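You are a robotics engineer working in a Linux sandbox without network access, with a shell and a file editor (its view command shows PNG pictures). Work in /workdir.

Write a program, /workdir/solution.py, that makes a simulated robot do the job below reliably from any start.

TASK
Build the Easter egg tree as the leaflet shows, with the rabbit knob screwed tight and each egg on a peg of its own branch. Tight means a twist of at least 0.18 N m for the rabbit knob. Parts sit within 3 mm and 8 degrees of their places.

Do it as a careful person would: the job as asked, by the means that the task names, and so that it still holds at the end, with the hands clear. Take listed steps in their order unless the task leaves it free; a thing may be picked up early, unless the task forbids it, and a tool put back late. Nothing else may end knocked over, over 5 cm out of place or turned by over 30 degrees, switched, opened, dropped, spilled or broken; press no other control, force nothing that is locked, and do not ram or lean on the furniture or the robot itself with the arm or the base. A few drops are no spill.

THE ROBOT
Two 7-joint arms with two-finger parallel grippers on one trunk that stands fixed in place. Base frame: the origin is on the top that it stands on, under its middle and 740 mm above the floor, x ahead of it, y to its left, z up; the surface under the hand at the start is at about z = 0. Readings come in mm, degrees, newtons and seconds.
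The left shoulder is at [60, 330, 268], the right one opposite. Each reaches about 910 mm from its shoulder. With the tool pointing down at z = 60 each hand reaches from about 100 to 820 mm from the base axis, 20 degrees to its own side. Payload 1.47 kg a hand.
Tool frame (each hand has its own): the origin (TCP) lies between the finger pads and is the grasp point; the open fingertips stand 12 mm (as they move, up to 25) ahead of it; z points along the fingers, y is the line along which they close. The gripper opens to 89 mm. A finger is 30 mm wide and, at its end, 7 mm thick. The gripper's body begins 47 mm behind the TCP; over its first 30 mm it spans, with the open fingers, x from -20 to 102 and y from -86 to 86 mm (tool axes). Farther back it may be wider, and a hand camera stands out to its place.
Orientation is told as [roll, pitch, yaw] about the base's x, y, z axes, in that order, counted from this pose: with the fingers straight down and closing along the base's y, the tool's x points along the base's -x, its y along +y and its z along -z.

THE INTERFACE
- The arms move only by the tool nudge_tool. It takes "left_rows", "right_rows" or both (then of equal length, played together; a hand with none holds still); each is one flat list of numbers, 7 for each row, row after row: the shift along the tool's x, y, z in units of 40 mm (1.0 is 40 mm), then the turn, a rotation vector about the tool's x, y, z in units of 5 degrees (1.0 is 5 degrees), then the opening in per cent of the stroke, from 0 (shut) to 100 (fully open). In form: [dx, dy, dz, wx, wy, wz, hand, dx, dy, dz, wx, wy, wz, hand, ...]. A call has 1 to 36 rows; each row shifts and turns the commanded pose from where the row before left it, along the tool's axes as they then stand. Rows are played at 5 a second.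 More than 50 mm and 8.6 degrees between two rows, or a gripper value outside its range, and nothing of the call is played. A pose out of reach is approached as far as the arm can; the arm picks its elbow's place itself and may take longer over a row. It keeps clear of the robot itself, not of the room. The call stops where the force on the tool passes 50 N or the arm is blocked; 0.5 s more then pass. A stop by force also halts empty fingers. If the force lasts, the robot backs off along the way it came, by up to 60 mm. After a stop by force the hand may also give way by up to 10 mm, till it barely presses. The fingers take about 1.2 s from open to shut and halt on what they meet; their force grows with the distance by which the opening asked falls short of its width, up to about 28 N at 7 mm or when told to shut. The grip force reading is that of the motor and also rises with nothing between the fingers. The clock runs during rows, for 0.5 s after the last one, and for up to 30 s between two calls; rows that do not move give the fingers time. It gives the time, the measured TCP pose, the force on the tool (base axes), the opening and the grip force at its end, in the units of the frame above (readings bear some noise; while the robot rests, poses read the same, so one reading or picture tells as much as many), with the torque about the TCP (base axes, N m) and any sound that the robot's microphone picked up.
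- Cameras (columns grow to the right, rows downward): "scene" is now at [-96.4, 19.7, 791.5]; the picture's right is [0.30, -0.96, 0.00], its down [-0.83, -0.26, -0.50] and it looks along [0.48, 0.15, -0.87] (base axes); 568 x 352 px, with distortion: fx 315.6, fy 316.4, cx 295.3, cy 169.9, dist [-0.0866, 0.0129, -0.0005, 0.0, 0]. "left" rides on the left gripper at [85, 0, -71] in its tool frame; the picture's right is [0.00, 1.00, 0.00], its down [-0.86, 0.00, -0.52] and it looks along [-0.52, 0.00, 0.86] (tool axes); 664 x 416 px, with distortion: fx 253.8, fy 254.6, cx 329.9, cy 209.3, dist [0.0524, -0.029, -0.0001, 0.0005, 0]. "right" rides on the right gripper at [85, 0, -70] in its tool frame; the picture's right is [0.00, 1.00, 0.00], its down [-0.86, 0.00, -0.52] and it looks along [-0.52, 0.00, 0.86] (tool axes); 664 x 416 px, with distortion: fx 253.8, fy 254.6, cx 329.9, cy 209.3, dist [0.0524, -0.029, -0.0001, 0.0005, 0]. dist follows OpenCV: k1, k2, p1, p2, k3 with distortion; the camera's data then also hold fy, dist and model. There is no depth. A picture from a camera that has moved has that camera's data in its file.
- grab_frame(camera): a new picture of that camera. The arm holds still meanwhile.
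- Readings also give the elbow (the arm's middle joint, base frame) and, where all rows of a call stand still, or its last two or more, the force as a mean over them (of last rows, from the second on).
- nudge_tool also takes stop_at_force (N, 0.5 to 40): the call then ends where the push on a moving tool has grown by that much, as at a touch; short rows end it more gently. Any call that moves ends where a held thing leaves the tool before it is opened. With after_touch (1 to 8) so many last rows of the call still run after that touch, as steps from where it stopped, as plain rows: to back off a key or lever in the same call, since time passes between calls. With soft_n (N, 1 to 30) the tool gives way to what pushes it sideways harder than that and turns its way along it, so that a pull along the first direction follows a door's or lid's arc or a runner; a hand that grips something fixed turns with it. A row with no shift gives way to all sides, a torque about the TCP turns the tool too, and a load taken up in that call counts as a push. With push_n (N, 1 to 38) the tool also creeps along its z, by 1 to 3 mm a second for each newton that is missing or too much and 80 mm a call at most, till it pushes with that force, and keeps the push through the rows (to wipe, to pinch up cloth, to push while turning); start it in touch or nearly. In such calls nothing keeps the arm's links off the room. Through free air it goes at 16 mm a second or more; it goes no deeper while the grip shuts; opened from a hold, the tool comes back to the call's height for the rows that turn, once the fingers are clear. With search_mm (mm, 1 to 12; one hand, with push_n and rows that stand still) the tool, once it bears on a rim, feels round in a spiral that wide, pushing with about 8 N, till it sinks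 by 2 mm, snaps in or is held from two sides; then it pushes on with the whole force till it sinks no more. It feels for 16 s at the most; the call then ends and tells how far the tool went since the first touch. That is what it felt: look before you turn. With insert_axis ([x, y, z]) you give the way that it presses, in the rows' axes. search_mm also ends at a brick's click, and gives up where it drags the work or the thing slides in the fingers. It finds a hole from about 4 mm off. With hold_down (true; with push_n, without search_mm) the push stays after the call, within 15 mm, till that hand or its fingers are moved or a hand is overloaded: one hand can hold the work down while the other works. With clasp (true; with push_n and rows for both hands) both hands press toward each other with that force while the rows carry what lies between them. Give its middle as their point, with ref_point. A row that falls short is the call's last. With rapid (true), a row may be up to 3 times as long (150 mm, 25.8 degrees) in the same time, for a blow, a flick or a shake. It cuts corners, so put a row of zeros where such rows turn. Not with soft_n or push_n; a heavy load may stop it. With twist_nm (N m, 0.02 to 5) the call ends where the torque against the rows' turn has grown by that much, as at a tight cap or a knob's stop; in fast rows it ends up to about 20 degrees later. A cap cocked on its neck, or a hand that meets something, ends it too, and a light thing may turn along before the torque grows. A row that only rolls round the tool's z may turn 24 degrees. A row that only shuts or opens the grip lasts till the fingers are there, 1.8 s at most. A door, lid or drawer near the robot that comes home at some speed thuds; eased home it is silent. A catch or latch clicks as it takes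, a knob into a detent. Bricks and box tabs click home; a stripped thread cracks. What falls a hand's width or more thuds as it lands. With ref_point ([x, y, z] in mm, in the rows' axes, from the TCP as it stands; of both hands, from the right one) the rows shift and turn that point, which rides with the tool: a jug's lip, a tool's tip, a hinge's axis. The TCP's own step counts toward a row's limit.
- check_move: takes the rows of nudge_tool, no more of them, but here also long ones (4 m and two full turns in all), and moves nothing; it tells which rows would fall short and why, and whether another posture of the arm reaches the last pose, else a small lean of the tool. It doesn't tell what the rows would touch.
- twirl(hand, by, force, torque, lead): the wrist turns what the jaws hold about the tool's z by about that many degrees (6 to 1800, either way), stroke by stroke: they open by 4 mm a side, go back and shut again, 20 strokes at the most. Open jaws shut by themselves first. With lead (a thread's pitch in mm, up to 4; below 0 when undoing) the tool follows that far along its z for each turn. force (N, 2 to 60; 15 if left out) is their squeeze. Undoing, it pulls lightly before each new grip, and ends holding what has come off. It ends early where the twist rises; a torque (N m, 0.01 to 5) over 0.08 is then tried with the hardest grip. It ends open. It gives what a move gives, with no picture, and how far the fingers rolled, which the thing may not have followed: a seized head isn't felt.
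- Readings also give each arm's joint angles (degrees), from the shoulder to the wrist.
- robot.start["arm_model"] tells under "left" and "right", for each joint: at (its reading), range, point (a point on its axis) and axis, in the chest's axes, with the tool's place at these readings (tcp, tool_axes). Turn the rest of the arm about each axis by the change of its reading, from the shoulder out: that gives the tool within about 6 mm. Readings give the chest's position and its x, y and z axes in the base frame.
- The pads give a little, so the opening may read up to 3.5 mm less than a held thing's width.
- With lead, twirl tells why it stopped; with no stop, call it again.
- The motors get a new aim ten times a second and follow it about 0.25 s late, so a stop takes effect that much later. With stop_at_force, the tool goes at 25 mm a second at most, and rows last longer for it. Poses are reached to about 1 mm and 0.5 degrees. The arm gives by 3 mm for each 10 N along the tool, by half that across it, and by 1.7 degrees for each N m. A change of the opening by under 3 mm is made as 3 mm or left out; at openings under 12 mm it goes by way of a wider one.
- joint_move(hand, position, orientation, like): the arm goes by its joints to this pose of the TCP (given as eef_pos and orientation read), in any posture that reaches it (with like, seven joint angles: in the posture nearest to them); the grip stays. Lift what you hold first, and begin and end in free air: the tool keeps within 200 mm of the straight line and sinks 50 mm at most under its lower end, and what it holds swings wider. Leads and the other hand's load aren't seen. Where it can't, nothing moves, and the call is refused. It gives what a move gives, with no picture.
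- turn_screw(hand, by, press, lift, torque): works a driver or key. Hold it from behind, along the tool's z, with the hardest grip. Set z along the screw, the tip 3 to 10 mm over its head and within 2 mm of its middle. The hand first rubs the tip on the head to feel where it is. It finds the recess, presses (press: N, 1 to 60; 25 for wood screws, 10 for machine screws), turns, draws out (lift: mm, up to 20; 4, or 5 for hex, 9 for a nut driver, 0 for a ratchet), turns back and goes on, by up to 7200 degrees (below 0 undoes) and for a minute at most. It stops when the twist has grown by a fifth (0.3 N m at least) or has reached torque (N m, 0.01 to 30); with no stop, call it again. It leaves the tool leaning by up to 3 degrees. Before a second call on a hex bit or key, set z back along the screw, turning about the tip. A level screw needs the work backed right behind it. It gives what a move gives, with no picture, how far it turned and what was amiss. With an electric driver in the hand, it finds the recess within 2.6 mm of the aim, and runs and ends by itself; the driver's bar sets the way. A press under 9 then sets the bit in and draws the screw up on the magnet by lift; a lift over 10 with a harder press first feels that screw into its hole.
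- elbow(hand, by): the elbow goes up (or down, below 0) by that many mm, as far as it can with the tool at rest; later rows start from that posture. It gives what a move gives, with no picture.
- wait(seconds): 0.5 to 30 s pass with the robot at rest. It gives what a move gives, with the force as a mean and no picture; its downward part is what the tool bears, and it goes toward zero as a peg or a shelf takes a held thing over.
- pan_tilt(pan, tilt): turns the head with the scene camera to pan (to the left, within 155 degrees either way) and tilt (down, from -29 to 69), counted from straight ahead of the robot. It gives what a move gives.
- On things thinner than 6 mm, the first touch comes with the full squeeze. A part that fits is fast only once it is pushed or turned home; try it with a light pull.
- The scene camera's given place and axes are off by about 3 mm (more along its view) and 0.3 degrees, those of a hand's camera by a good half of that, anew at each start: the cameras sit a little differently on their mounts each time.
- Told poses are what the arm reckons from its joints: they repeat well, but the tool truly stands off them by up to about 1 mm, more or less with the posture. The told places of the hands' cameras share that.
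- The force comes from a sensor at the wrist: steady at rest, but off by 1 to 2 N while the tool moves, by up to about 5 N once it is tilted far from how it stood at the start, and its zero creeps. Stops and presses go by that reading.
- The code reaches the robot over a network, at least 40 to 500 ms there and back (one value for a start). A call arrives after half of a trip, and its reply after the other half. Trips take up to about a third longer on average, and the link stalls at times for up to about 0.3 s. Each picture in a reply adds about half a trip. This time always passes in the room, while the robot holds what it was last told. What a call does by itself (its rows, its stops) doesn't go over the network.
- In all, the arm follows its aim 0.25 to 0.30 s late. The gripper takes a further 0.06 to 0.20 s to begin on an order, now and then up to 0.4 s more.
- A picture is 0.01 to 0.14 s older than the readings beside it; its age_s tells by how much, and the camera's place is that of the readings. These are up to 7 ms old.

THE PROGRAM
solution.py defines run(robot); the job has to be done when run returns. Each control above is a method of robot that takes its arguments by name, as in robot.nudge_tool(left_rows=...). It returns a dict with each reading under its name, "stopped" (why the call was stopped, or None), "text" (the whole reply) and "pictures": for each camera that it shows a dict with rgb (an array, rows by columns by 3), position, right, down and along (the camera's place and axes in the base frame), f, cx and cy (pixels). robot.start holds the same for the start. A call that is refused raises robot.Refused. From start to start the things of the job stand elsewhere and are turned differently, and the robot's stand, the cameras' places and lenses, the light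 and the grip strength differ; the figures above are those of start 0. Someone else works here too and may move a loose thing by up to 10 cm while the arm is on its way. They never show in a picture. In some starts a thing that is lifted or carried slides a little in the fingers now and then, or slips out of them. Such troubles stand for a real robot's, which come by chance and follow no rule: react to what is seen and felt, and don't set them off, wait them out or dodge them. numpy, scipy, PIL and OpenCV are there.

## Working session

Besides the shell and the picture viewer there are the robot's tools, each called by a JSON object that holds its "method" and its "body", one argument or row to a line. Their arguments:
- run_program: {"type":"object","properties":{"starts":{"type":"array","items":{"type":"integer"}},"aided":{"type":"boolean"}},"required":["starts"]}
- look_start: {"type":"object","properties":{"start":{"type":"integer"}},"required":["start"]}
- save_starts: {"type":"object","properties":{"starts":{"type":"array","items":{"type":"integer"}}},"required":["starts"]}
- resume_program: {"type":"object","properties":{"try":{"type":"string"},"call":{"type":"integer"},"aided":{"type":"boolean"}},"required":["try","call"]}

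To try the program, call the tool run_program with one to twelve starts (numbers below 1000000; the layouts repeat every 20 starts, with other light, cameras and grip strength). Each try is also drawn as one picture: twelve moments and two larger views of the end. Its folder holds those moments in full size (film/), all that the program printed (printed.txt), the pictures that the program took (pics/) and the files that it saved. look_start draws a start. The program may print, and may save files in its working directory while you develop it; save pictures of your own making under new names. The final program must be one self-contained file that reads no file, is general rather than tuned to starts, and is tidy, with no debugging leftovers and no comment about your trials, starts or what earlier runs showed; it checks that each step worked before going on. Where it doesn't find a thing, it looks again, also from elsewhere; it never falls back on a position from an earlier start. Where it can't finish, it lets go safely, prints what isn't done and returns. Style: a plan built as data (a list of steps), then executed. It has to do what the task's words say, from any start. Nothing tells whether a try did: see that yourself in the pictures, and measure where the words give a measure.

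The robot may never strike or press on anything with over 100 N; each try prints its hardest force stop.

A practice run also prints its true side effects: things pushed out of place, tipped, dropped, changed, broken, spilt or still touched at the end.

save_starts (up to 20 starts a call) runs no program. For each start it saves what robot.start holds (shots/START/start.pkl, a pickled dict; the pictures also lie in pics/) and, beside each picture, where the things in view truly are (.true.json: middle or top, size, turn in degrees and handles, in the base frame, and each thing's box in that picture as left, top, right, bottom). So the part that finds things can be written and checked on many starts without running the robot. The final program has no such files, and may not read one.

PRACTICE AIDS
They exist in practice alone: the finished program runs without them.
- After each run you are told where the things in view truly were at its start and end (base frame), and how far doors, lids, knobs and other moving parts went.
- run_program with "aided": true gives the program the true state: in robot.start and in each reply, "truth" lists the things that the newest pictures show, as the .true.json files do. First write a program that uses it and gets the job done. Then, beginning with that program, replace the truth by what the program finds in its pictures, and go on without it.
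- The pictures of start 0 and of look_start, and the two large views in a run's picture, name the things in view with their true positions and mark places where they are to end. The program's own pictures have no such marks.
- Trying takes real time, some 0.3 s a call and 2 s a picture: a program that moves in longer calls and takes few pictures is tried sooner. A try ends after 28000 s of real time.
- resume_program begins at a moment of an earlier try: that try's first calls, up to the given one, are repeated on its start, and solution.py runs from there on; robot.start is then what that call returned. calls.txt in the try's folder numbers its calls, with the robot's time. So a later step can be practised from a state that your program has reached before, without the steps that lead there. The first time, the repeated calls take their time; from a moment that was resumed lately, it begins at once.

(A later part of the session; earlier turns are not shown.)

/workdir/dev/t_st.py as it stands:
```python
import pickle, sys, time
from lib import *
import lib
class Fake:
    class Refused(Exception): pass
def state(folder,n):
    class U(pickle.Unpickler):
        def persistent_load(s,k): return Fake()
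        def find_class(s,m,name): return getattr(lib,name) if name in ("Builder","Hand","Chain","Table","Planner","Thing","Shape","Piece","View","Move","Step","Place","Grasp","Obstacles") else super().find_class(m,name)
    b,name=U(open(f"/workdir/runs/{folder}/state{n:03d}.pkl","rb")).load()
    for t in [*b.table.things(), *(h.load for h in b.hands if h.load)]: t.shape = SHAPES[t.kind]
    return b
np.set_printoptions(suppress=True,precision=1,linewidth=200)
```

```bash
cd /workdir/dev && cat lg.sh; grep -n "" ../runs/021_start22/log.txt | sed -n '/STATE 1[0-9][0-9] thread/,$p' | tail -120 | cut -c1-330
```

```text
grep -v "^  \|STATE" /workdir/runs/$1*/log.txt | cut -c1-${2:-230}
233: STATE 108 thread
234: PICK #108 t=270 bead [ 265. -394.   17.] right c=4.7 off=11 lean=41 roll=31>37 J3=-0 aside=60 to [328.  23. 183.]
235:  #109 t=273 nudge r n=8  p=[326.7, 53.7, 360.7] o=[0.1, 0.1, -89.8] F=[0.4, 0.3, 0.0] M=[-0.05, 0.05, 0.01] w=43.2 q=[56, -2, 0, 98, 0, 84, -35] 
236:      lag [-0.9 -0.9  0.7] [ 0.1 -0.1  0. ]
237:  #110 t=276 joint r n=0  p=[339.0, -409.4, 360.0] o=[-0.1, 0.2, -164.8] F=[0.2, 0.4, 0.0] M=[-0.07, 0.02, 0.01] w=43.2 q=[-15, -36, -1, 127, 0, 89, -31] 
238:  #111 t=280 nudge r n=13  p=[274.6, -390.4, 91.5] o=[0.2, -41.1, -165.4] F=[1.1, 0.6, -0.5] M=[-0.08, 0.16, 0.03] w=88.8 q=[-13, 0, 10, 145, -12, 75, -11] 
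239:      lag [-0.53  0.6   0.04] [-0.17  0.06 -0.27]
240:  #112 picture right
241:   seen blue egg 183.3 -316.0; bead 267.7 -393.4; pink egg 329.9 -325.0
242:  #113 t=282 nudge r n=4  p=[277.5, -390.4, 71.7] o=[0.2, -41.0, -165.4] F=[1.2, 1.0, -0.7] M=[-0.12, 0.19, 0.06] w=47.5 q=[-13, 4, 10, 145, -13, 72, -10] 
243:      lag [-0.61  0.25  0.24] [-0.15 -0.04 -0.27]
244:  #114 t=284 nudge r n=9 {'stop_at_force': 5} p=[278.6, -390.5, 33.6] o=[0.2, -41.1, -164.9] F=[1.0, 0.8, -0.4] M=[-0.09, 0.14, 0.05] w=47.5 q=[-13, 10, 9, 145, -15, 65, -7] 
245:      lag [-0.13  0.41  0.18] [-0.32  0.02 -0.04]
246:  #115 t=286 nudge r n=2  p=[278.8, -390.5, 33.6] o=[0.2, -41.1, -164.9] F=[1.1, 0.8, -0.4] M=[-0.09, 0.15, 0.05] w=34.0 q=[-13, 10, 9, 145, -15, 65, -7] 
247:      lag [0.07 0.41 0.18] [-0.32  0.02 -0.04]
248:  #116 t=288 nudge r n=4  p=[278.7, -391.0, 91.8] o=[0.2, -41.1, -164.9] F=[0.8, 0.8, -0.5] M=[-0.1, 0.11, 0.05] w=34.0 q=[-13, 1, 10, 144, -13, 75, -11] 
249:      lag [-0.03 -0.09  0.34] [-0.32  0.02 -0.04]
250:  #117 t=294 nudge r n=23  p=[329.7, 22.2, 263.2] o=[-0.3, -40.9, -90.2] F=[0.1, 0.9, 0.5] M=[-0.02, 0.01, -0.02] w=34.0 q=[33, 30, 41, 80, -30, 117, -16] 
251:      lag [ 1.36 -0.5  -1.22] [ 0.1   0.23 -0.27]
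252:  #118 picture right
253: R #118 foot s=0.76 n=103 k=15 moved [0.8 0.4] -0.0 err [0.1 1.3] -0.2
254: L #118 load s=0.74 n=84 k=245 moved [ 0.5  0.2 -1.1 -0.  -0.9  0. ] err [ 2.8 -0.2  0.1] tilt 0 vs 0.8
255:  #119 t=298 nudge r n=2  p=[330.6, 22.0, 259.5] o=[-0.3, -40.4, -90.2] F=[0.2, 0.9, 0.9] M=[0.01, 0.01, -0.02] w=34.0 q=[33, 30, 41, 81, -30, 116, -16] 
256:      lag [ 1.73 -0.12 -0.78] [-0.24  0.34  0.  ]
257:  #120 t=300 nudge r n=5 {'stop_at_force': 4} p=[328.7, 22.1, 246.0] o=[0.4, -40.0, -90.7] F=[0.3, 1.1, 0.7] M=[-0.02, 0.04, -0.03] w=34.0 q=[32, 29, 41, 84, -30, 113, -15] 
258:      lag [ 1.55 -0.13 -1.28] [-0.09  0.15 -0.05]
259:  #121 t=306 nudge r n=27 {'stop_at_force': 7.0} p=[329.1, 22.4, 183.9] o=[-0.1, -40.3, -90.5] F=[-0.1, 0.0, 5.9] M=[-0.09, 0.02, -0.04] w=34.0 q=[32, 32, 40, 90, -31, 105, -12] 
260:      lag [1.78 0.15 1.12] [-0.24  0.34 -0.21]
261: D #121 True [ 0.3 -0.2  0.6]free
262:  #122 t=308 nudge r n=2  p=[329.1, 22.4, 183.9] o=[-0.1, -40.4, -90.5] F=[0.4, 0.5, 1.2] M=[0.08, 0.04, -0.04] w=48.0 q=[32, 32, 40, 90, -31, 106, -12] 
263:      lag [1.78 0.15 1.12] [-0.34  0.34 -0.21]
264:  #123 t=310 nudge r n=6  p=[328.1, 22.7, 278.2] o=[-0.1, -40.3, -90.4] F=[0.4, 0.9, 0.5] M=[-0.02, 0.05, -0.04] w=48.0 q=[34, 29, 40, 78, -30, 118, -17] 
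265:      lag [ 0.78  0.45 -0.58] [-0.24  0.34 -0.11]
266:  #124 picture right
267: C #124 bead s=0.87 n=87 k=1 colour 1.00 contrast 0.95 share 0.89 dz -0.2
268:Done: thread bead
269: STATE 124 thread
270: PICK #124 t=310 shortest branch [212. 419.   7.] right c=11.0 off=-34 lean=-25 roll=19>8 J3=-0 aside=135 to [249. 256.  31.]
271:  #125 t=317 joint l n=0  p=[-243.1, 635.0, 390.0] o=[-0.1, 0.2, -45.1] F=[0.6, 0.1, 0.0] M=[-0.02, 0.08, -0.01] w=47.5 q=[-129, -8, -5, 100, -1, 89, 1] 
272:  #126 t=320 nudge r n=11  p=[330.1, 22.7, 359.0] o=[0.0, 0.0, -90.5] F=[0.2, 0.0, -0.2] M=[0.01, 0.03, 0.01] w=48.0 q=[12, -8, 37, 102, 5, 84, -41] 
273:      lag [ 2.  0. -1.] [ 0.    0.   -0.04]
274:  #127 t=322 joint r n=0  p=[244.6, 177.5, 360.0] o=[0.1, -0.2, -91.4] F=[0.0, 0.2, 0.1] M=[-0.02, 0.01, 0.01] w=48.0 q=[68, 14, 2, 78, -1, 88, -18] 
275:  #128 t=328 nudge r n=22  p=[214.9, 385.3, 95.1] o=[0.1, 25.2, -83.4] F=[0.3, -0.3, -0.7] M=[0.06, 0.04, 0.04] w=88.8 q=[71, 45, 7, 82, 8, 29, -28] 
276:      lag [-0.53  0.45  0.67] [ 0.21 -0.07  0.1 ]
277:  #129 picture right
278:   seen shortest branch 211.5 420.1
279:Setback in step 'thread shortest branch': there is no room to take the shortest branch
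280: STATE 129 recover
281:  #130 t=330 nudge r n=3  p=[215.1, 385.5, 124.9] o=[0.1, 25.2, -83.5] F=[-0.2, 0.1, -0.6] M=[0.01, -0.04, 0.0] w=42.8 q=[71, 43, 7, 82, 8, 32, -27] 
282:      lag [-0.33  0.65  0.47] [ 0.21 -0.07 -0.  ]
283:  #131 t=331 nudge r n=3  p=[215.0, 385.2, 155.0] o=[0.1, 25.2, -83.4] F=[0.1, -0.6, -0.4] M=[0.09, 0.01, 0.02] w=42.8 q=[71, 40, 7, 81, 7, 36, -26] 
284:      lag [-0.43  0.35  0.57] [ 0.21 -0.07  0.1 ]
285:  #132 t=332 nudge r n=3  p=[215.1, 385.2, 154.9] o=[0.0, 25.2, -83.4] F=[0.0, -0.3, -0.4] M=[0.05, 0.0, 0.01] w=42.8 q=[71, 40, 7, 81, 7, 36, -26] right hand out of reach, approached as far as the arm can: row 1 (row 1: the arm would meet the other arm; short by 15.0 mm and 0.0 degrees)
286:* #132 right hand out of reach, approached as far as the arm can: row 1 (row 1: the arm would meet the other arm; short by 15.0 mm and 0.0 degrees)
287:      lag [ -0.33   0.35 -29.53] [0.2  0.02 0.14]
288:Setback in step 'thread shortest branch': the right hand did not arrive: out of reach
289: STATE 132 recover
290:  #133 t=333 nudge r n=3  p=[215.1, 385.2, 155.0] o=[0.1, 25.2, -83.4] F=[0.1, -0.4, -0.4] M=[0.07, 0.02, 0.02] w=42.8 q=[71, 40, 7, 81, 7, 36, -26] right hand out of reach, approached as far as the arm can: row 1 (row 1: the arm would meet the other arm; short by 15.0 mm and 0.0 degrees)
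291:* #133 right hand out of reach, approached as far as the arm can: row 1 (row 1: the arm would meet the other arm; short by 15.0 mm and 0.0 degrees)
292:      lag [  0.    0.  -29.9] [ 0.01 -0.09 -0.04]
293:Setback in step 'thread shortest branch': the right hand did not arrive: out of reach
294: STATE 133 recover
295:  #134 t=334 nudge r n=3  p=[215.1, 385.2, 155.0] o=[0.1, 25.2, -83.4] F=[0.2, -0.2, -0.5] M=[0.05, 0.03, 0.03] w=42.8 q=[71, 40, 7, 81, 7, 36, -26] right hand out of reach, approached as far as the arm can: row 1 (row 1: the arm would meet the other arm; short by 15.0 mm and 0.0 degrees)
296:* #134 right hand out of reach, approached as far as the arm can: row 1 (row 1: the arm would meet the other arm; short by 15.0 mm and 0.0 degrees)
297:      lag [  0.   0. -30.] [0. 0. 0.]
298:Setback in step 'thread shortest branch': the right hand did not arrive: out of reach
299: STATE 134 recover
300:  #135 t=334 nudge r n=3  p=[215.1, 385.2, 155.0] o=[0.1, 25.2, -83.4] F=[0.0, -0.6, -0.2] M=[0.08, 0.0, 0.01] w=42.8 q=[71, 40, 7, 81, 7, 36, -26] right hand out of reach, approached as far as the arm can: row 1 (row 1: the arm would meet the other arm; short by 15.0 mm and 0.0 degrees)
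301:* #135 right hand out of reach, approached as far as the arm can: row 1 (row 1: the arm would meet the other arm; short by 15.0 mm and 0.0 degrees)
302:      lag [  0.   0. -30.] [0. 0. 0.]
303:Setback in step 'thread shortest branch': the right hand did not arrive: out of reach
304: STATE 135 recover
305:  #136 t=335 nudge r n=3  p=[215.0, 385.2, 155.0] o=[0.0, 25.2, -83.4] F=[0.2, -0.1, -0.4] M=[0.03, 0.03, 0.03] w=42.8 q=[71, 40, 7, 81, 7, 36, -26] right hand out of reach, approached as far as the arm can: row 1 (row 1: the arm would meet the other arm; short by 15.0 mm and 0.0 degrees)
306:* #136 right hand out of reach, approached as far as the arm can: row 1 (row 1: the arm would meet the other arm; short by 15.0 mm and 0.0 degrees)
307:      lag [ -0.1   0.  -30. ] [-0.01  0.09  0.04]
308:Setback in step 'thread shortest branch': the right hand did not arrive: out of reach
309: STATE 136 recover
310:  #137 t=336 nudge r n=3  p=[215.1, 385.2, 155.0] o=[0.0, 25.2, -83.4] F=[0.2, -0.6, -0.3] M=[0.09, 0.03, 0.02] w=42.8 q=[71, 40, 7, 81, 7, 36, -26] right hand out of reach, approached as far as the arm can: row 1 (row 1: the arm would meet the other arm; short by 15.0 mm and 0.0 degrees)
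311:* #137 right hand out of reach, approached as far as the arm can: row 1 (row 1: the arm would meet the other arm; short by 15.0 mm and 0.0 degrees)
312:      lag [  0.1   0.  -30. ] [0. 0. 0.]
313:Setback in step 'thread shortest branch': the right hand did not arrive: out of reach
314: STATE 137 recover
315:  #138 t=337 nudge r n=3  p=[215.1, 385.2, 155.0] o=[0.1, 25.2, -83.4] F=[-0.1, -0.6, -0.4] M=[0.1, 0.0, 0.01] w=42.8 q=[71, 40, 7, 81, 7, 36, -26] right hand out of reach, approached as far as the arm can: row 1 (row 1: the arm would meet the other arm; short by 15.0 mm and 0.0 degrees)
316:* #138 right hand out of reach, approached as far as the arm can: row 1 (row 1: the arm would meet the other arm; short by 15.0 mm and 0.0 degrees)
317:      lag [  0.   0. -30.] [ 0.01 -0.09 -0.04]
318:Setback in step 'thread shortest branch': the right hand did not arrive: out of reach
319: STATE 138 recover
320:  #139 t=338 nudge r n=3  p=[215.0, 385.2, 155.0] o=[0.0, 25.2, -83.4] F=[-0.1, -0.2, -0.5] M=[0.04, 0.0, 0.01] w=42.8 q=[71, 40, 7, 81, 7, 36, -26] right hand out of reach, approached as far as the arm can: row 1 (row 1: the arm would meet the other arm; short by 15.0 mm and 0.0 degrees)
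321:* #139 right hand out of reach, approached as far as the arm can: row 1 (row 1: the arm would meet the other arm; short by 15.0 mm and 0.0 degrees)
322:      lag [ -0.1   0.  -30. ] [-0.01  0.09  0.04]
323:Setback in step 'thread shortest branch': the right hand did not arrive: out of reach
324:  #140 t=340 joint l n=0  p=[-244.3, 633.7, 390.0] o=[-0.1, 0.2, -45.1] F=[0.5, 0.2, -0.3] M=[-0.03, 0.08, 0.0] w=47.5 q=[-129, -8, -5, 100, -1, 89, 1] 
325:  #141 t=341 nudge r n=3  p=[215.1, 385.2, 155.0] o=[0.0, 25.2, -83.4] F=[0.2, -0.2, -0.4] M=[0.05, 0.03, 0.02] w=42.8 q=[71, 40, 7, 81, 7, 36, -26] right hand out of reach, approached as far as the arm can: row 1 (row 1: the arm would meet the other arm; short by 15.0 mm and 0.0 degrees)
326:* #141 right hand out of reach, approached as far as the arm can: row 1 (row 1: the arm would meet the other arm; short by 15.0 mm and 0.0 degrees)
327:      lag [  0.1   0.  -30. ] [0. 0. 0.]
328:While standing back: the right hand did not arrive: out of reach
329:Not done: thread shortest branch; screw on rabbit knob; peg pink egg; peg pink egg; peg blue egg; peg blue egg; peg yellow egg; peg yellow egg; peg purple egg; peg purple egg; inspect
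```

View /workdir/runs/021_start22/film.png

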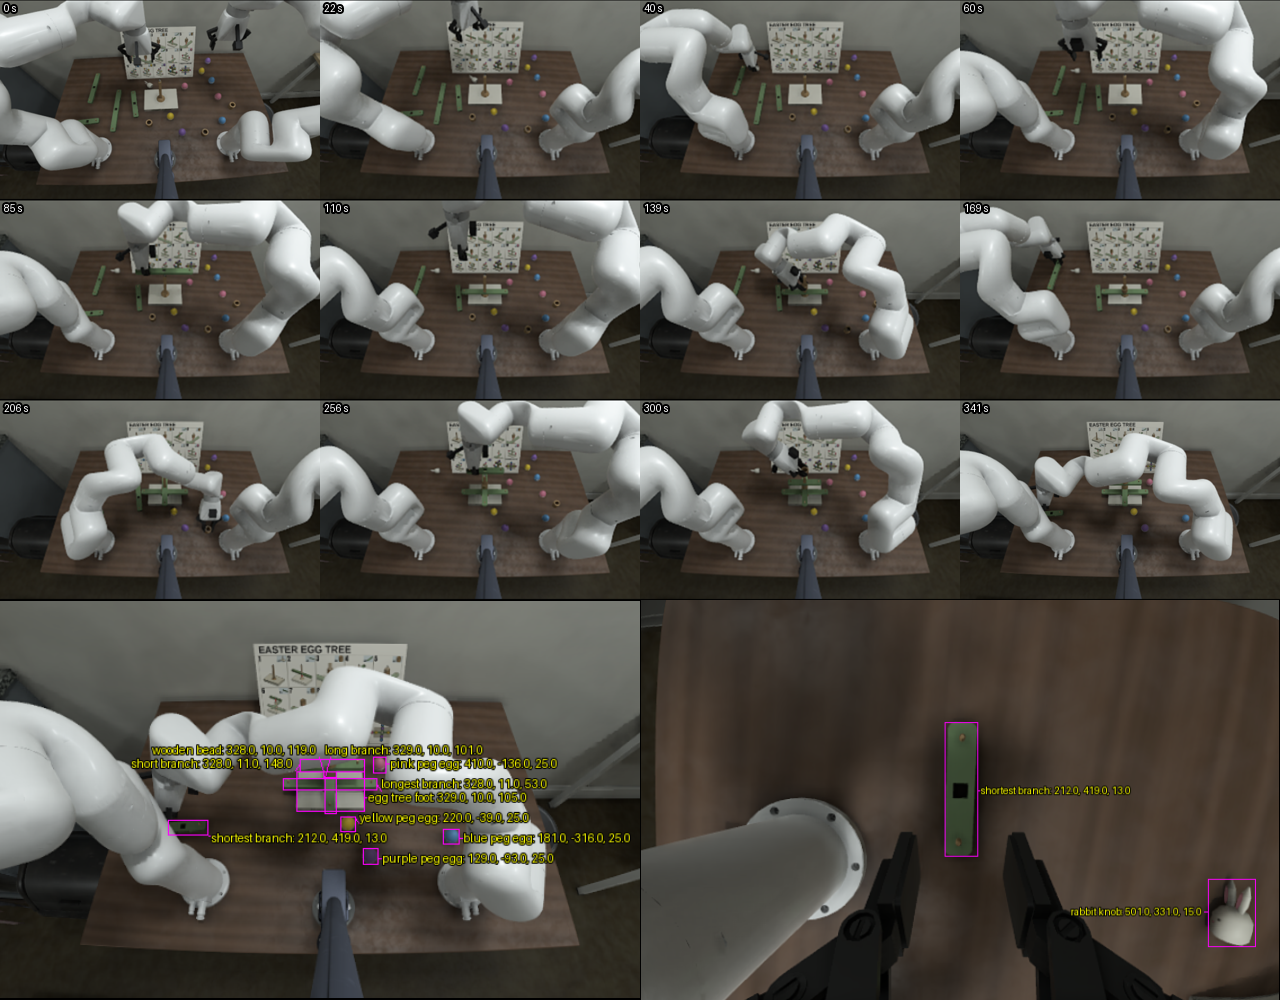

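```bash
cd /workdir/dev && cat why.py; for s in 21 22 23 24 28 31; do echo "=== $s"; grep -E "^ PICK|^Setback|^\* |^ D " ../runs/021_start$s/log.txt | grep -v "twirl\|fingers rolled\|^\* #[0-9]* the fingers" | cut -c1-200 | head -70; done
```

```text
"""python3 why.py folder state [place index]: why planning for the next step fails"""
from t_st import *
from t_plan import desc
np.set_printoptions(suppress=True,precision=0,linewidth=200)
b=state(sys.argv[1],int(sys.argv[2]))
print('leaflet',b.table.leaflet,'foot',b.table.foot.pose[:3,3],round(heading(b.table.foot.pose[:3,0])))
print([(t.kind,*t.middle[:2].round().astype(int).tolist(),round(heading(t.pose[:3,0])),t.upright,round(t.distance)) for t in b.table.loose]);print('ghosts',[(t.kind,t.middle) for t in b.table.ghosts])
_r=Planner.route;_a=Planner.approaches;_p=Planner.paths
def paths(self,hand,start,goal,boxes,ob,least=False):
    n=0
    for p in _p(self,hand,start,goal,boxes,ob,least): n+=1;yield p
    if not n: print('   nopath',hand.side[0],hand.chain.polar(start),hand.chain.polar(goal),[round(float(self.way_out(T,boxes,ob)[1])) for T in (start,goal)])
def route(hand,joints,paths,ob):
    why=[]
    for path in paths:
        ps=hand.chain.follow(joints,path)
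        if ps is not None and ob.arm_gap(hand.chain,ps).min()>0: return path,ps[-1]
        why.append('F' if ps is None else 'A%.0f'%ob.arm_gap(hand.chain,ps).min())
    if why: print('   noroute',hand.side[0],hand.chain.polar(path[0]),hand.chain.polar(path[-1]),*why)
def appr(self,thing,poses,hold,rise=None):
    r=_a(self,thing,poses,hold,rise)
    if len(poses): print(' A','place' if rise else 'pick',apply(poses[0],(0,0,0)),round(lean_of(hold)),round(hold[0,3]),{h.side[0]:[(round(float(a.cost),1),round(a.roll)) for a in v[:4]] for h,v in r.items()})
    return r
Planner.route,Planner.approaches,Planner.paths=staticmethod(route),appr,paths
place=b.open_places()[0]
for t in b.table.loose:
    if t.kind==place.kind:
        m=b.planner.best_move(t,fitting_grasps(t.kind),[b.table.target(place)],tip_height(place)+HOVER);print('BEST',m and desc(m))
        if not m and len(sys.argv)>3:
            m=b.planner.shift_move(t,b.table.target(place),tip_height(place)+HOVER);print('SHIFT',m and desc(m))
=== 21
 PICK #4 t=11 longest branch [400. 121.   7.] right c=6.7 off=76 lean=-0 roll=-51>-18 J3=-0 aside=60 to [471. -97.  67.]
 D #18 True [-0.4  0.3 -0.4][-0.1 -0.4  1.1]
 PICK #21 t=52 bead [211. -88.  17.] right c=4.9 off=11 lean=41 roll=2>-6 J3=-0 aside=60 to [ 409. -105.   87.]
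 D #36 True [-0.5  0.   0.7]free
 PICK #39 t=91 long branch [251. 322.   7.] right c=8.6 off=76 lean=-0 roll=-152>-100 J3=0 aside=60 to [ 415. -185.  115.]
 D #54 True [-0.1 -0.1  0. ]free
 PICK #57 t=132 bead [ 382. -340.   17.] right c=5.1 off=11 lean=41 roll=-86>-94 J3=-0 aside=60 to [ 403. -123.  135.]
 D #72 True [ 1.7 -0.1  0.7]free
 PICK #75 t=172 short branch [410.  40.   7.] right c=5.1 off=42 lean=-0 roll=-42>-19 J3=-0 aside=60 to [ 440. -104.  163.]
 D #89 True [ 0.1  0.4 -0.2]free
 PICK #92 t=206 bead [ 224. -420.   17.] right c=4.5 off=11 lean=41 roll=-1>-6 J3=-0 aside=60 to [ 408. -107.  183.]
 D #106 True [ 0.6 -0.1  0. ]free
 PICK #109 t=241 shortest branch [413. 215.   7.] left c=4.9 off=0 lean=-0 roll=14>-26 J3=0 aside=60 to [ 399. -112.  211.]
 D #123 True [ 0.5  0.5 -0.4]free
 PICK #126 t=276 rabbit knob [ 306. -308.   16.] left c=1.5 off=19 lean=90 roll=121>133 J3=0 aside=60 to [180. -60.  35.]
 PICK #140 t=311 rabbit knob [180. -60.  16.] left c=10.3 off=-20 lean=-65 roll=-46>-65 J3=0 aside=60 to [194. -46.  27.]
 PICK #154 t=345 rabbit knob [180. -60.  14.] left c=2.3 off=0 lean=-0 roll=-17>-26 J3=0 aside=60 to [ 398. -112.  228.]
 D #167 True [0.4 0.7 5.2][-0.4  0.4  0.8]
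* #203 stopped in row 22 (left hand): the torque grew by the amount asked; the commanded pose is now the measured one
 PICK #206 t=612 pink egg [ 409. -430.   22.] right c=3.3 off=0 lean=-0 roll=-14>-16 J3=-0 aside=60 to [511. -90.  90.]
 D #220 True [ 0.6 -0.3  0. ][-0.1  0.   0.6]
 PICK #223 t=647 pink egg [ 405. -528.   22.] right c=5.1 off=3 lean=10 roll=135>135 J3=0 aside=60 to [ 283. -135.   90.]
 D #236 True [-0.3 -0.2  3.9][-0.5  0.3 -0.1]
 PICK #239 t=682 blue egg [ 236. -579.   22.] right c=3.4 off=3 lean=10 roll=10>42 J3=-0 aside=60 to [379. -17. 138.]
 D #253 True [-0.4 -0.3 -0. ][-0.3 -0.3  0.7]
 PICK #256 t=722 blue egg [ 495. -233.   22.] right c=3.2 off=0 lean=-0 roll=-58>-100 J3=-0 aside=60 to [ 414. -204.  138.]
 D #269 True [-0.3  0.1 -0. ]free
 PICK #272 t=753 yellow egg [ 239. -179.   22.] left c=1.2 off=0 lean=-0 roll=-34>28 J3=0 aside=60 to [ 468. -101.  186.]
 D #286 True [1.1 0.2 0.1][ 0.1 -0.1  0.7]
 PICK #289 t=792 yellow egg [ 619. -439.   22.] right c=1.3 off=0 lean=-0 roll=-19>3 J3=-0 aside=60 to [ 329. -124.  186.]
 D #303 True [-0.1  0.5  0.1]free
 PICK #306 t=829 purple egg [ 487. -323.   22.] right c=1.1 off=0 lean=-0 roll=44>47 J3=-0 aside=60 to [389. -62. 234.]
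 D #323 True [ 0.  -1.   7.6][-0.6  0.1  0. ] [ 0.7 -0.3  8.6][-0.3  0.3  0.7] [-1.4 -0.3 -0.4][-0.   0.3  0.6]
 PICK #326 t=868 purple egg [ 294. -480.   22.] right c=3.4 off=0 lean=-0 roll=48>59 J3=-0 aside=60 to [ 407. -160.  234.]
 D #339 True [ 0.3 -0.5 -0.2][-0.6  0.   0.6]
=== 22
 PICK #7 t=16 rabbit knob [429.  74.  16.] left c=5.9 off=19 lean=90 roll=-98>-90 J3=0 aside=60 to [505. 327.  35.]
 PICK #20 t=46 longest branch [281. 267.   7.] right c=7.1 off=76 lean=-0 roll=-66>33 J3=0 aside=135 to [329.  86.  67.]
 D #35 True [0.3 0.1 2.9]free
 PICK #38 t=103 bead [187.  77.  17.] right c=5.0 off=11 lean=41 roll=-12>23 J3=-0 aside=60 to [331.  22.  87.]
 D #53 True [0.7 0.1 0.2]free
 PICK #56 t=146 long branch [437. 422.   7.] left c=7.2 off=76 lean=-0 roll=-15>42 J3=0 aside=60 to [406.  12. 115.]
 D #71 True [0.7 0.3 2.2]free
 PICK #74 t=190 bead [ 122. -211.   17.] left c=5.3 off=11 lean=41 roll=82>49 J3=0 aside=60 to [341.  11. 135.]
 D #88 True [-1.5  0.9 -0.3]free
 PICK #91 t=228 short branch [313. 162.   7.] right c=5.7 off=42 lean=-0 roll=122>35 J3=0 aside=60 to [329.  52. 163.]
 D #105 True [ 0.2  0.1 -0.1]free
 PICK #108 t=270 bead [ 265. -394.   17.] right c=4.7 off=11 lean=41 roll=31>37 J3=-0 aside=60 to [328.  23. 183.]
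 D #121 True [ 0.3 -0.2  0.6]free
 PICK #124 t=310 shortest branch [212. 419.   7.] right c=11.0 off=-34 lean=-25 roll=19>8 J3=-0 aside=135 to [249. 256.  31.]
Setback in step 'thread shortest branch': there is no room to take the shortest branch
* #132 right hand out of reach, approached as far as the arm can: row 1 (row 1: the arm would meet the other arm; short by 15.0 mm and 0.0 degrees)
Setback in step 'thread shortest branch': the right hand did not arrive: out of reach
* #133 right hand out of reach, approached as far as the arm can: row 1 (row 1: the arm would meet the other arm; short by 15.0 mm and 0.0 degrees)
Setback in step 'thread shortest branch': the right hand did not arrive: out of reach
* #134 right hand out of reach, approached as far as the arm can: row 1 (row 1: the arm would meet the other arm; short by 15.0 mm and 0.0 degrees)
Setback in step 'thread shortest branch': the right hand did not arrive: out of reach
* #135 right hand out of reach, approached as far as the arm can: row 1 (row 1: the arm would meet the other arm; short by 15.0 mm and 0.0 degrees)
Setback in step 'thread shortest branch': the right hand did not arrive: out of reach
* #136 right hand out of reach, approached as far as the arm can: row 1 (row 1: the arm would meet the other arm; short by 15.0 mm and 0.0 degrees)
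Setback in step 'thread shortest branch': the right hand did not arrive: out of reach
* #137 right hand out of reach, approached as far as the arm can: row 1 (row 1: the arm would meet the other arm; short by 15.0 mm and 0.0 degrees)
Setback in step 'thread shortest branch': the right hand did not arrive: out of reach
* #138 right hand out of reach, approached as far as the arm can: row 1 (row 1: the arm would meet the other arm; short by 15.0 mm and 0.0 degrees)
Setback in step 'thread shortest branch': the right hand did not arrive: out of reach
* #139 right hand out of reach, approached as far as the arm can: row 1 (row 1: the arm would meet the other arm; short by 15.0 mm and 0.0 degrees)
Setback in step 'thread shortest branch': the right hand did not arrive: out of reach
* #141 right hand out of reach, approached as far as the arm can: row 1 (row 1: the arm would meet the other arm; short by 15.0 mm and 0.0 degrees)
=== 23
 PICK #5 t=13 longest branch [387. 311.   7.] left c=6.6 off=76 lean=-0 roll=3>-34 J3=0 aside=60 to [290.  31.  67.]
 D #20 True [  0.8   0.2 155.5][ 1.2 -0.3  0.6] [ 2.9 -0.  -0.2][ 0.4 -0.   0.6]
 PICK #23 t=56 bead [314. -88.  17.] left c=5.1 off=11 lean=41 roll=-45>-55 J3=0 aside=60 to [280.  97.  87.]
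 D #37 True [ 0.2 -0.3  1.8]free
 PICK #40 t=97 long branch [416. 501.   7.] left c=7.3 off=76 lean=-0 roll=-38>40 J3=0 aside=60 to [357. 109. 115.]
 D #59 True [ -0.4   0.7 105. ][-0.   0.8  1.2] [ -0.5   1.3 103.9][ 0.1 -0.4 -0.4] [  1.   -0.2 105.6][-0.4 -0.1  0.5] [-1.4  0.4  0.2]free
 PICK #62 t=145 bead [ 448. -318.   17.] right c=5.5 off=11 lean=41 roll=-60>-58 J3=-0 aside=60 to [294. 105. 135.]
 D #77 True [-0.6  0.3  0.4]free
 PICK #80 t=184 short branch [394. 252.   7.] left c=5.2 off=42 lean=-0 roll=4>-36 J3=0 aside=60 to [285.  63. 163.]
 D #98 True [-0.4  0.4 57.3][0.1 0.2 0.3] [ 0.2  0.4 57.4][-1.   0.3  1.2] [-1.2  0.  -0.3]free
 PICK #101 t=230 bead [ 359. -372.   17.] right c=4.2 off=0 lean=-0 roll=8>16 J3=0 aside=60 to [282. 103. 183.]
 D #115 True [-0.1  0.5  0.5]free
 PICK #118 t=266 shortest branch [279. 386.   7.] left c=8.2 off=42 lean=-0 roll=-32>44 J3=0 aside=60 to [324. 110. 211.]
 D #136 True [ 0.1 -0.2  8.1][-0.5  0.3  0. ] [ 0.6 -0.2  8.8][-2.   0.2  0.9] [-0.5  0.4 -0.3]free
 PICK #139 t=307 rabbit knob [ 467. -256.   16.] right c=5.2 off=-18 lean=-55 roll=11>95 J3=0 aside=60 to [ 510. -252.   30.]
 PICK #154 t=340 rabbit knob [ 505. -235.   15.] right c=2.6 off=0 lean=-0 roll=-57>-59 J3=-0 aside=60 to [283. 105. 228.]
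 D #171 True [-0.9  0.5  9.7][-0.4 -0.4  0.2] [ 1.6  0.2 11.7][-0.4  0.2  1. ] [-1.7  0.3  6.4][-0.9  0.2  0.6]
* #207 stopped in row 30 (right hand): the torque grew by the amount asked; the commanded pose is now the measured one
 PICK #210 t=621 pink egg [ 434. -119.   22.] right c=3.4 off=0 lean=-0 roll=15>25 J3=0 aside=60 to [278. 221.  90.]
 D #227 True [-0.1  0.1 10.4][-0.5  0.   0.1] [ 1.2 -0.1 11.7][0.  0.2 0.9] [-1.1 -0.5  0.8][ 0.4 -0.5  0.9]
 PICK #230 t=661 pink egg [ 219. -152.   22.] left c=2.9 off=0 lean=-0 roll=-33>-30 J3=0 aside=60 to [291.  -7.  90.]
 D #244 True [-0.7 -0.   0.7]free
 PICK #247 t=696 blue egg [415. 123.  22.] right c=3.1 off=3 lean=10 roll=-22>94 J3=-0 aside=60 to [185.  98. 138.]
 D #266 True [-0.7 -0.1  7.5][-0.4 -0.2 -0.1] [ 0.8  1.6 11.2][0.1 0.1 0.5] [-1.2 -0.1  0.4][ 0.5 -0.1  1.4]
 PICK #269 t=748 blue egg [ 114. -186.   22.] left c=3.4 off=3 lean=10 roll=84>52 J3=0 aside=135 to [376. 109. 138.]
 D #296 False [-0.3  0.3  9.5][-0.3  0.5  0.2] [ 2.1 -0.  11.3][0.2 0.4 0.9] [-1.5  0.4  8.2][-0.3  0.2  0.2] [0.2 1.5 9.4][-0.4  0.2  0.1] [ 0.6 -1.5 11.2][-0.3 -0.2  0.4] [ 2.9 -0.1 11.4][ 0.4 -0.3 
 D #307 True [ 0.3 -0.1 10. ][ 0.1 -0.1  0.4] [ 0.9  0.6 10. ][-0.2  0.6  0.3] [-0.8 -0.   9. ][ 0.5 -0.1  0.3] [0.2 1.  0.2][-0.9  0.2  1.2]
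 PICK #310 t=824 yellow egg [494. -54.  22.] right c=1.0 off=0 lean=-0 roll=13>-3 J3=-0 aside=60 to [280. 174. 186.]
 D #328 True [0.2 0.1 8.8][-0.3  0.2 -0.9] [1.  0.5 9.6][-0.  -0.6  0.4] [-0.7 -0.1  1.4][0.1 0.5 0.5]
 PICK #331 t=868 yellow egg [ 371. -274.   22.] left c=0.9 off=0 lean=-0 roll=3>-5 J3=0 aside=60 to [286.  36. 186.]
 D #351 True [-0.1  0.2  8.3][-0.4 -0.   0.1] [ 2.5 -1.3 11.5][-0.1 -0.   0.1] [-1.  -0.3  8.1][-0.2  0.2 -0.3] [0.  1.4 0.6][-0.3  0.2  0.4]
 PICK #354 t=915 purple egg [414.  39.  22.] right c=2.3 off=0 lean=-0 roll=-76>-79 J3=-0 aside=60 to [232.  99. 234.]
 D #376 True [-0.7  0.3  9.3][-0.7  0.6  0.1] [-1.4  0.9  8.4][ 0.3 -0.   0.4] [ 1.7  0.5 11.3][-0.1 -1.   0.7] [ 2.1 -0.9 11.4][ 0.1 -0.1  1.2] [-1.4  0.   0.5][-0.4  0.2  0.8]
 PICK #379 t=965 purple egg [ 122. -101.   22.] left c=2.6 off=0 lean=-0 roll=22>26 J3=0 aside=60 to [334. 107. 234.]
 D #397 True [-0.6  0.4  8.2][ 0.3  0.2 -0.1] [0.6 0.6 9.6][-0.1  0.2  0.4] [-1.7  0.3  5.6][0.5 0.6 0.6]
=== 24
 PICK #5 t=14 longest branch [338. 311.   7.] left c=7.0 off=76 lean=-0 roll=3>66 J3=0 aside=60 to [467. 149.  67.]
 D #22 True [  0.3  -0.1 156.3][0.3 0.6 1.6] [  2.2  -0.4 154.7][ 0.6 -0.7  1.1] [ 2.4 -1.8 -0.5]free
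 PICK #25 t=60 bead [ 478. -204.   17.] left c=5.5 off=11 lean=41 roll=-112>-118 J3=0 aside=60 to [398.  93.  87.]
 D #41 True [  0.7   0.5 139.1][ 0.4 -0.7  0.1] [ 1.  -0.4  0.6]free
 PICK #44 t=108 long branch [475. 460.   7.] left c=6.7 off=76 lean=-0 roll=-5>-12 J3=0 aside=60 to [461.  40. 115.]
Setback in step 'thread long branch': the fingers did not close on the long branch
 PICK #66 t=151 long branch [419. 495.   7.] left c=9.8 off=76 lean=-0 roll=-10>-12 J3=0 aside=60 to [461.  40. 115.]
 D #80 True [  0.5  -0.7 105.4][-0.3 -0.9  0.6] [-0.4 -1.8  0.1]free
 PICK #83 t=191 bead [ 411. -277.   17.] right c=5.4 off=11 lean=41 roll=-82>-83 J3=0 aside=60 to [422.  93. 135.]
 D #99 True [ 0.5 -0.2 90.4][ 0.4 -0.8  0.2] [ 1.9 -1.   0.3]free
 PICK #102 t=234 short branch [358. 252.   7.] right c=5.3 off=42 lean=-0 roll=-61>-9 J3=-0 aside=60 to [442. 127. 163.]
 D #117 True [-0.2 -1.7 57.2][ 0.8 -1.9  1.4] [ 0.9 -2.7  0.2]free
 PICK #120 t=274 bead [ 514. -301.   17.] right c=2.5 off=0 lean=-0 roll=-4>-9 J3=-0 aside=60 to [410. 100. 183.]
 D #137 True [ 0.6 -0.8 42.7][-0.4 -0.5  0.2] [ 1.3 -1.2 42.9][-0.9 -0.7  1. ] [ 0.1 -2.1  0. ]free
 PICK #140 t=318 shortest branch [363. 379.   7.] left c=5.6 off=42 lean=-0 roll=-11>-14 J3=0 aside=60 to [438.  68. 211.]
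 D #154 True [-0.5 -0.9  0.9]free
 PICK #157 t=358 rabbit knob [ 354. -159.   16.] right c=12.6 off=-20 lean=-65 roll=-120>-37 J3=30 aside=60 to [313. 280.  27.]
 PICK #173 t=398 rabbit knob [330. 290.  14.] right c=2.4 off=0 lean=-0 roll=84>81 J3=-0 aside=60 to [413.  99. 228.]
 D #191 True [-0.8 -0.5  8. ][-0.6 -0.4 -0.6] [ 2.1  0.5 10.7][-0.1 -0.1  0.8] [-1.2 -0.3  5.2][-0.2  0.2  0.7]
* #227 stopped in row 24 (right hand): the torque grew by the amount asked; the commanded pose is now the measured one
 PICK #230 t=680 pink egg [ 212. -160.   22.] left c=3.7 off=0 lean=-0 roll=58>62 J3=-0 aside=60 to [495. 176.  90.]
 D #246 True [ 0.2 -0.9  9.9][-0.9 -0.8  0.2] [-1.  -1.6 -0.1]free
 PICK #249 t=723 pink egg [ 563. -214.   22.] right c=3.8 off=3 lean=10 roll=-73>153 J3=-0 aside=60 to [322.  23.  90.]
 D #264 True [-0.3  0.2  0.3]free
 PICK #267 t=767 blue egg [ 439. -109.   22.] right c=2.4 off=3 lean=10 roll=74>72 J3=-0 aside=60 to [346. 169. 138.]
 D #282 True [-0.5 -0.2  7.8][-0.9 -1.1  0.2] [-1.2 -1.3 -0.2]free
 PICK #285 t=806 blue egg [ 466. -359.   22.] right c=2.7 off=3 lean=10 roll=-71>-75 J3=0 aside=60 to [472.  25. 138.]
 D #306 True [ 0.  -0.   9.3][-0.1 -0.8  0.3] [ 1.8  0.7 10.8][-0.1  0.   0.8] [-1.1 -0.7  7.9][ 0.2 -0.3  0.8] [ 0.   1.9 10.7][0.4 0.1 0.7] [-0.2 -1.6 -0.2]free
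 PICK #309 t=857 yellow egg [254. 133.  22.] right c=0.8 off=0 lean=-0 roll=23>22 J3=-0 aside=60 to [464. 146. 186.]
 D #322 True [-0.3 -0.6  0.4][-0.5 -0.9  0.4]
 PICK #325 t=892 yellow egg [ 257. -241.   22.] left c=1.1 off=0 lean=-0 roll=56>54 J3=-0 aside=60 to [358.  53. 186.]
 D #352 False [ 0.2 -1.2  8.9][-0.  -0.7  0.9] [ 2.5  0.2 11.2][-0.3  0.3  0.6] [-1.  -1.2  8.5][ 0.2 -0.4  1. ] [ 1.1  2.2 11.2][-0.1  0.2  0.2] [-0.4 -2.   7.4][-0.3 -0.3  0.1] [ 4.   0.4 11.3][-0.4
 D #363 True [-0.7 -1.3  8.9][-0.5 -0.4  0.2] [ 2.3  0.6 11.1][0.  0.  0.7] [-1.5 -0.6  9.4][ 0.3 -1.1  0.9] [-0.7 -1.9  0.2][0.3 0.4 0.7]
 PICK #366 t=971 purple egg [337. -83.  22.] left c=0.8 off=0 lean=-0 roll=-4>-1 J3=0 aside=60 to [379. 138. 234.]
 D #382 True [-0.1 -1.2  7.7][-0.3 -0.8  0.4] [-0.7 -2.3  0.2]free
 PICK #385 t=1008 purple egg [ 338. -292.   22.] left c=1.1 off=0 lean=-0 roll=6>1 J3=0 aside=60 to [446.  62. 234.]
 D #401 True [ 0.1 -1.3  7.2][-0.2 -0.9 -0.3] [-0.6 -2.4  0.3]free
=== 28
 PICK #43 t=99 foot [265. 209.  12.] right c=0.6 off=0 lean=-0 roll=-80>-51 J3=-0 aside=60 to [301. 188. 196.]
 PICK #55 t=128 rabbit knob [257.  81.  16.] left c=10.7 off=-20 lean=-65 roll=-45>-86 J3=0 aside=60 to [222.  -0.  27.]
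 PICK #70 t=161 longest branch [499. 406.   7.] left c=10.8 off=76 lean=-0 roll=166>35 J3=-0 aside=60 to [374. 207.  67.]
 D #90 True [ -0.1  -0.7 152.9][-0.3 -0.2  0.3] [  0.7  -0.3 152.7][-0.3  0.4  0. ] [ -1.1  -0.6 152.3][ 0.9 -2.2  1.3] [-0.7 -1.7 -1.4]free
 PICK #93 t=223 bead [360.   5.  17.] left c=5.0 off=11 lean=41 roll=17>28 J3=-0 aside=60 to [311. 190.  87.]
 D #107 True [0.4 0.3 0.4]free
 PICK #110 t=265 long branch [180. 480.   7.] left c=9.1 off=88 lean=-0 roll=-9>-36 J3=-0 aside=60 to [320. 104. 115.]
 D #136 False [-0.  -0.6 99.7][-0.5 -0.3 -0.2] [ 1.9  0.7 99.8][ 0.2  0.1 -0.1] [-1.2 -0.3 96. ][0.1 0.5 0.1] [ 0.3  2.1 97.7][0.1 0.2 0.3] [-0.2 -1.5 89.5][-1.2 -0.1  0. ] [-1.4 -1.1 83. ][ 0.1 -0.3 
 D #154 False [ -0.2  -0.7 102.2][ 0.4  0.  -0.4] [  1.5  -0.2 101.6][-0.3  0.1  0.5] [ -1.3   0.1 100.5][ 0.3 -0.3  0.3] [ -0.3   1.6 101. ][-0.2 -0.4  0.1] [-0.6 -1.4 82.4][-0.9 -0.4 -1.1] [-0.9 -1.
Setback in step 'thread long branch': the long branch does not go down to its place
 PICK #166 t=374 long branch [ 480. -110.    7.] right c=7.0 off=76 lean=-0 roll=64>35 J3=-0 aside=60 to [289. 258. 115.]
 D #182 True [  0.   -0.1 105.8][-0.2 -0.8  0.6] [ -0.2  -1.  105.9][-0.9 -0.4  0.9] [-1.5 -1.7 -0. ]free
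 PICK #185 t=418 bead [ 245. -179.   17.] left c=5.8 off=11 lean=41 roll=-154>-45 J3=0 aside=60 to [305. 178. 135.]
 D #201 True [ 1.   0.1 91.1][-0.3 -0.3  1.4] [1.9 0.7 0.5]free
 PICK #204 t=467 short branch [401. 323.   7.] left c=5.4 off=42 lean=-0 roll=2>38 J3=-0 aside=60 to [346. 197. 163.]
 D #220 True [-0.1 -1.3 56.9][-0.1 -1.2  0. ] [-0.6 -2.3 -0.2]free
 PICK #223 t=507 bead [ 622. -255.   17.] right c=2.9 off=0 lean=-0 roll=-38>-36 J3=-0 aside=60 to [306. 190. 183.]
 D #237 True [ 0.3 -0.1  0.5]free
 PICK #240 t=550 shortest branch [462. 480.   7.] left c=5.1 off=0 lean=-0 roll=-45>-47 J3=0 aside=60 to [305. 189. 211.]
 D #256 True [ 0.6 -0.8  9.8][-0.4 -1.   0.2] [-0.  -2.5 -0.3]free
 PICK #259 t=595 rabbit knob [206. -10.  14.] left c=2.7 off=0 lean=-0 roll=-23>-46 J3=0 aside=60 to [307. 187. 228.]
Setback in step 'screw on rabbit knob': the rabbit knob is not where it was seen
 PICK #268 t=613 rabbit knob [205.  -5.  16.] left c=6.7 off=-19 lean=-60 roll=62>-64 J3=-0 aside=60 to [ 243. -197.   29.]
 PICK #282 t=649 rabbit knob [ 229. -211.   14.] left c=3.6 off=0 lean=-0 roll=132>134 J3=0 aside=60 to [307. 187. 228.]
Setback in step 'screw on rabbit knob': the rabbit knob lies otherwise than it seemed
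 PICK #295 t=675 rabbit knob [ 227. -206.   16.] left c=5.2 off=-18 lean=-55 roll=114>-64 J3=-0 aside=60 to [ 242. -198.   30.]
 PICK #309 t=714 rabbit knob [ 230. -210.   14.] left c=4.1 off=0 lean=-0 roll=-18>-16 J3=0 aside=60 to [307. 187. 228.]
 D #330 True [ 0.5 -0.1  9.5][-0.3 -0.6  0.4] [ 1.5  0.4 10.1][-0.5  0.1  0.5] [-1.1 -0.4  8.6][-0.  -0.8  0.6] [ 0.2  1.4 10.4][-0.3 -0.   0.5] [-0.7 -1.3  5. ][-1.8  0.7 -0.2]
* #366 stopped in row 21 (left hand): the torque grew by the amount asked; the commanded pose is now the measured one
 PICK #369 t=997 pink egg [381. -86.  22.] right c=2.6 off=3 lean=10 roll=97>104 J3=-0 aside=60 to [192. 161.  90.]
 D #387 True [-0.3 -0.2  7.8][-0.4 -0.4  0.4] [ 2.1  0.3 10.6][0.1 0.1 0.8] [-1.5 -0.  -0.2][-0.1 -0.   0.8]
 PICK #390 t=1042 pink egg [ 415. -177.   22.] left c=3.4 off=0 lean=-0 roll=25>30 J3=-0 aside=60 to [417. 210.  90.]
 D #406 True [-0.2 -0.1  8.9][-0.5 -0.8 -0.1] [-0.7 -1.3  6.8][-0.1  0.1 -0.5]
 PICK #409 t=1082 blue egg [463. 106.  22.] left c=1.9 off=3 lean=10 roll=-16>-21 J3=0 aside=60 to [328.  94. 138.]
 D #422 True [-0.6 -1.1  7. ][-0.1 -0.8 -0.4]
 PICK #425 t=1112 blue egg [142.  16.  22.] left c=5.0 off=3 lean=10 roll=30>83 J3=-0 aside=60 to [290. 281. 138.]
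 D #443 True [-0.6 -0.8  8.2][-0.3 -0.2 -0.5] [ 0.7 -0.4  9.9][-0.1 -0.1  0.7] [-1.5 -0.4 -0.3]free
 PICK #446 t=1162 yellow egg [244. -76.  22.] right c=2.1 off=0 lean=-0 roll=-24>-29 J3=0 aside=60 to [236. 175. 186.]
 D #460 True [-0.3 -0.3  0.5]free
 PICK #463 t=1198 yellow egg [ 580. -108.   22.] left c=2.3 off=0 lean=-0 roll=-80>3 J3=0 aside=60 to [374. 201. 186.]
 D #490 False [ 0.4  0.1 10.5][-0.   0.4  0.2] [ 2.1  0.6 10.4][0.1 0.1 0.6] [-1.3 -0.7  9.3][-0.6 -0.3  0.5] [-0.2  1.8 10.4][-0.5  0.2  0.3] [ 0.3 -2.2  7.9][-0.4 -0.5  0.7] [ 3.   0.2 10.5][-0.5  0
 D #501 True [-0.5 -1.   8.1][-0.3 -0.   0.1] [ 1.4  0.7 10.7][0.2 0.7 1.1] [-1.3 -0.6  7.8][ 0.3 -0.9  0.9] [-0.9 -1.2 -0.2]free
 PICK #504 t=1279 purple egg [ 354. -251.   22.] left c=1.2 off=0 lean=-0 roll=-27>-27 J3=0 aside=60 to [316. 139. 234.]
 D #517 True [ 0.1 -0.5  6.8][-0.4 -0.1 -0.4]
 PICK #520 t=1310 purple egg [ 432. -261.   22.] right c=1.6 off=0 lean=-0 roll=4>3 J3=-0 aside=60 to [298. 236. 234.]
 D #535 True [ 0.1 -0.5 -0.2][-0.2 -0.1  0.7]
=== 31
 PICK #7 t=17 foot [221. 151.  12.] right c=0.6 off=0 lean=-0 roll=62>89 J3=0 aside=60 to [242. 114. 196.]
Setback in step 'site foot': the foot is not where it was seen
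 PICK #17 t=39 longest branch [430. 421.   7.] left c=6.6 off=76 lean=-0 roll=-10>-1 J3=-0 aside=60 to [327.  67.  67.]
 D #32 True [  0.1   0.3 153. ][1.1 0.7 1.2] [1.4 1.1 1.1]free
 PICK #35 t=91 bead [416.  69.  17.] left c=4.9 off=11 lean=41 roll=-9>13 J3=-0 aside=60 to [285. 115.  87.]
 D #49 True [ 0.8 -0.1  0.8]free
 PICK #52 t=132 long branch [273. 619.   7.] left c=8.2 off=76 lean=-0 roll=60>74 J3=-0 aside=60 to [330. 173. 115.]
 D #66 True [-0.3  0.2  0.9]free
 PICK #69 t=176 bead [384. -33.  17.] left c=5.2 off=11 lean=41 roll=3>86 J3=-0 aside=60 to [284. 129. 135.]
 D #83 True [-0.5 -0.2 -0.3]free
 PICK #86 t=218 short branch [291. 365.   7.] left c=7.3 off=42 lean=-0 roll=-9>-2 J3=-0 aside=60 to [306.  90. 163.]
 D #99 True [-0.1  0.3  0. ]free
 PICK #102 t=256 bead [177. -52.  17.] left c=2.2 off=0 lean=-0 roll=-2>-2 J3=-0 aside=60 to [276. 119. 183.]
 D #115 True [ 0.8 -0.1  0.2]free
 PICK #118 t=290 shortest branch [350. 479.   7.] left c=5.9 off=42 lean=-0 roll=-20>-84 J3=-0 aside=60 to [245.  89. 211.]
* #126 stopped in row 5 (left hand): the held thing left the tool; the commanded pose is now the measured one
Setback in step 'thread shortest branch': the shortest branch slipped out of the left hand
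 PICK #132 t=318 shortest branch [349. 478.   7.] left c=6.3 off=0 lean=-0 roll=-22>-92 J3=-0 aside=60 to [276. 118. 211.]
 D #144 True [-0.4  0.5 -0.2]free
 PICK #147 t=352 rabbit knob [ 313. -312.   16.] right c=6.7 off=-18 lean=-55 roll=5>75 J3=0 aside=60 to [417. 278.  30.]
 PICK #163 t=394 rabbit knob [405. 290.  14.] left c=2.9 off=0 lean=-0 roll=82>89 J3=-0 aside=60 to [275. 118. 228.]
 D #177 True [0.5 0.4 5.4][0.7 1.  0.6]
* #213 stopped in row 25 (left hand): the torque grew by the amount asked; the commanded pose is now the measured one
 PICK #216 t=669 pink egg [ 435. -104.   22.] right c=4.9 off=0 lean=-0 roll=44>43 J3=0 aside=135 to [197. 201.  90.]
 D #230 True [-0.2 -0.2 -0.1][-0.2  0.2  0.5]
 PICK #233 t=720 pink egg [ 186. -188.   22.] left c=2.4 off=3 lean=10 roll=61>13 J3=-0 aside=60 to [357.  34.  90.]
 D #253 True [-0.1  0.5  8. ][0.5 0.4 0.2] [ 0.2 -1.2 10.5][0.  0.  0.1] [-1.   0.6  8.4][1.  0.4 0.2] [-0.3  0.6  6.9][ 0.5 -0.  -0.2]
 PICK #256 t=775 blue egg [ 173. -117.   22.] left c=2.1 off=3 lean=10 roll=-44>-59 J3=-0 aside=60 to [208.  49. 138.]
 D #269 True [-0.4  0.3  0.5]free
 PICK #272 t=810 blue egg [485.  27.  22.] right c=2.9 off=0 lean=-0 roll=-10>-18 J3=-0 aside=60 to [345. 181. 138.]
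 D #286 True [ 0.2 -0.2  0.1]free
 PICK #289 t=849 yellow egg [ 527. -189.   22.] right c=1.4 off=0 lean=-0 roll=28>32 J3=-0 aside=60 to [228. 169. 186.]
 D #303 True [ 0.  -0.4  1.4]free
 PICK #306 t=890 yellow egg [426. 169.  22.] left c=1.4 off=0 lean=-0 roll=-21>-33 J3=-0 aside=60 to [324.  65. 186.]
 D #320 True [-0.4  0.3  0.4][0.6 1.2 0.4]
 PICK #323 t=927 purple egg [321. -44.  22.] right c=0.7 off=0 lean=-0 roll=-18>-8 J3=-0 aside=60 to [240.  81. 234.]
 D #341 True [0.6 0.  7.8][-0.4  0.  -0.1] [ 0.8 -0.3  8.2][-1.   0.3  0.1] [-0.2 -0.4 -0.4][-0.2 -0.2  0.5]
 PICK #344 t=970 purple egg [ 412. -302.   22.] right c=1.6 off=0 lean=-0 roll=-5>-6 J3=-0 aside=60 to [314. 151. 234.]
 D #361 True [0.2 0.3 7.1][-0.1 -0.1  0.1] [ 0.7 -0.1  8.7][-0.4 -0.1 -0.3] [-1.5  0.5 -0.3]free
```

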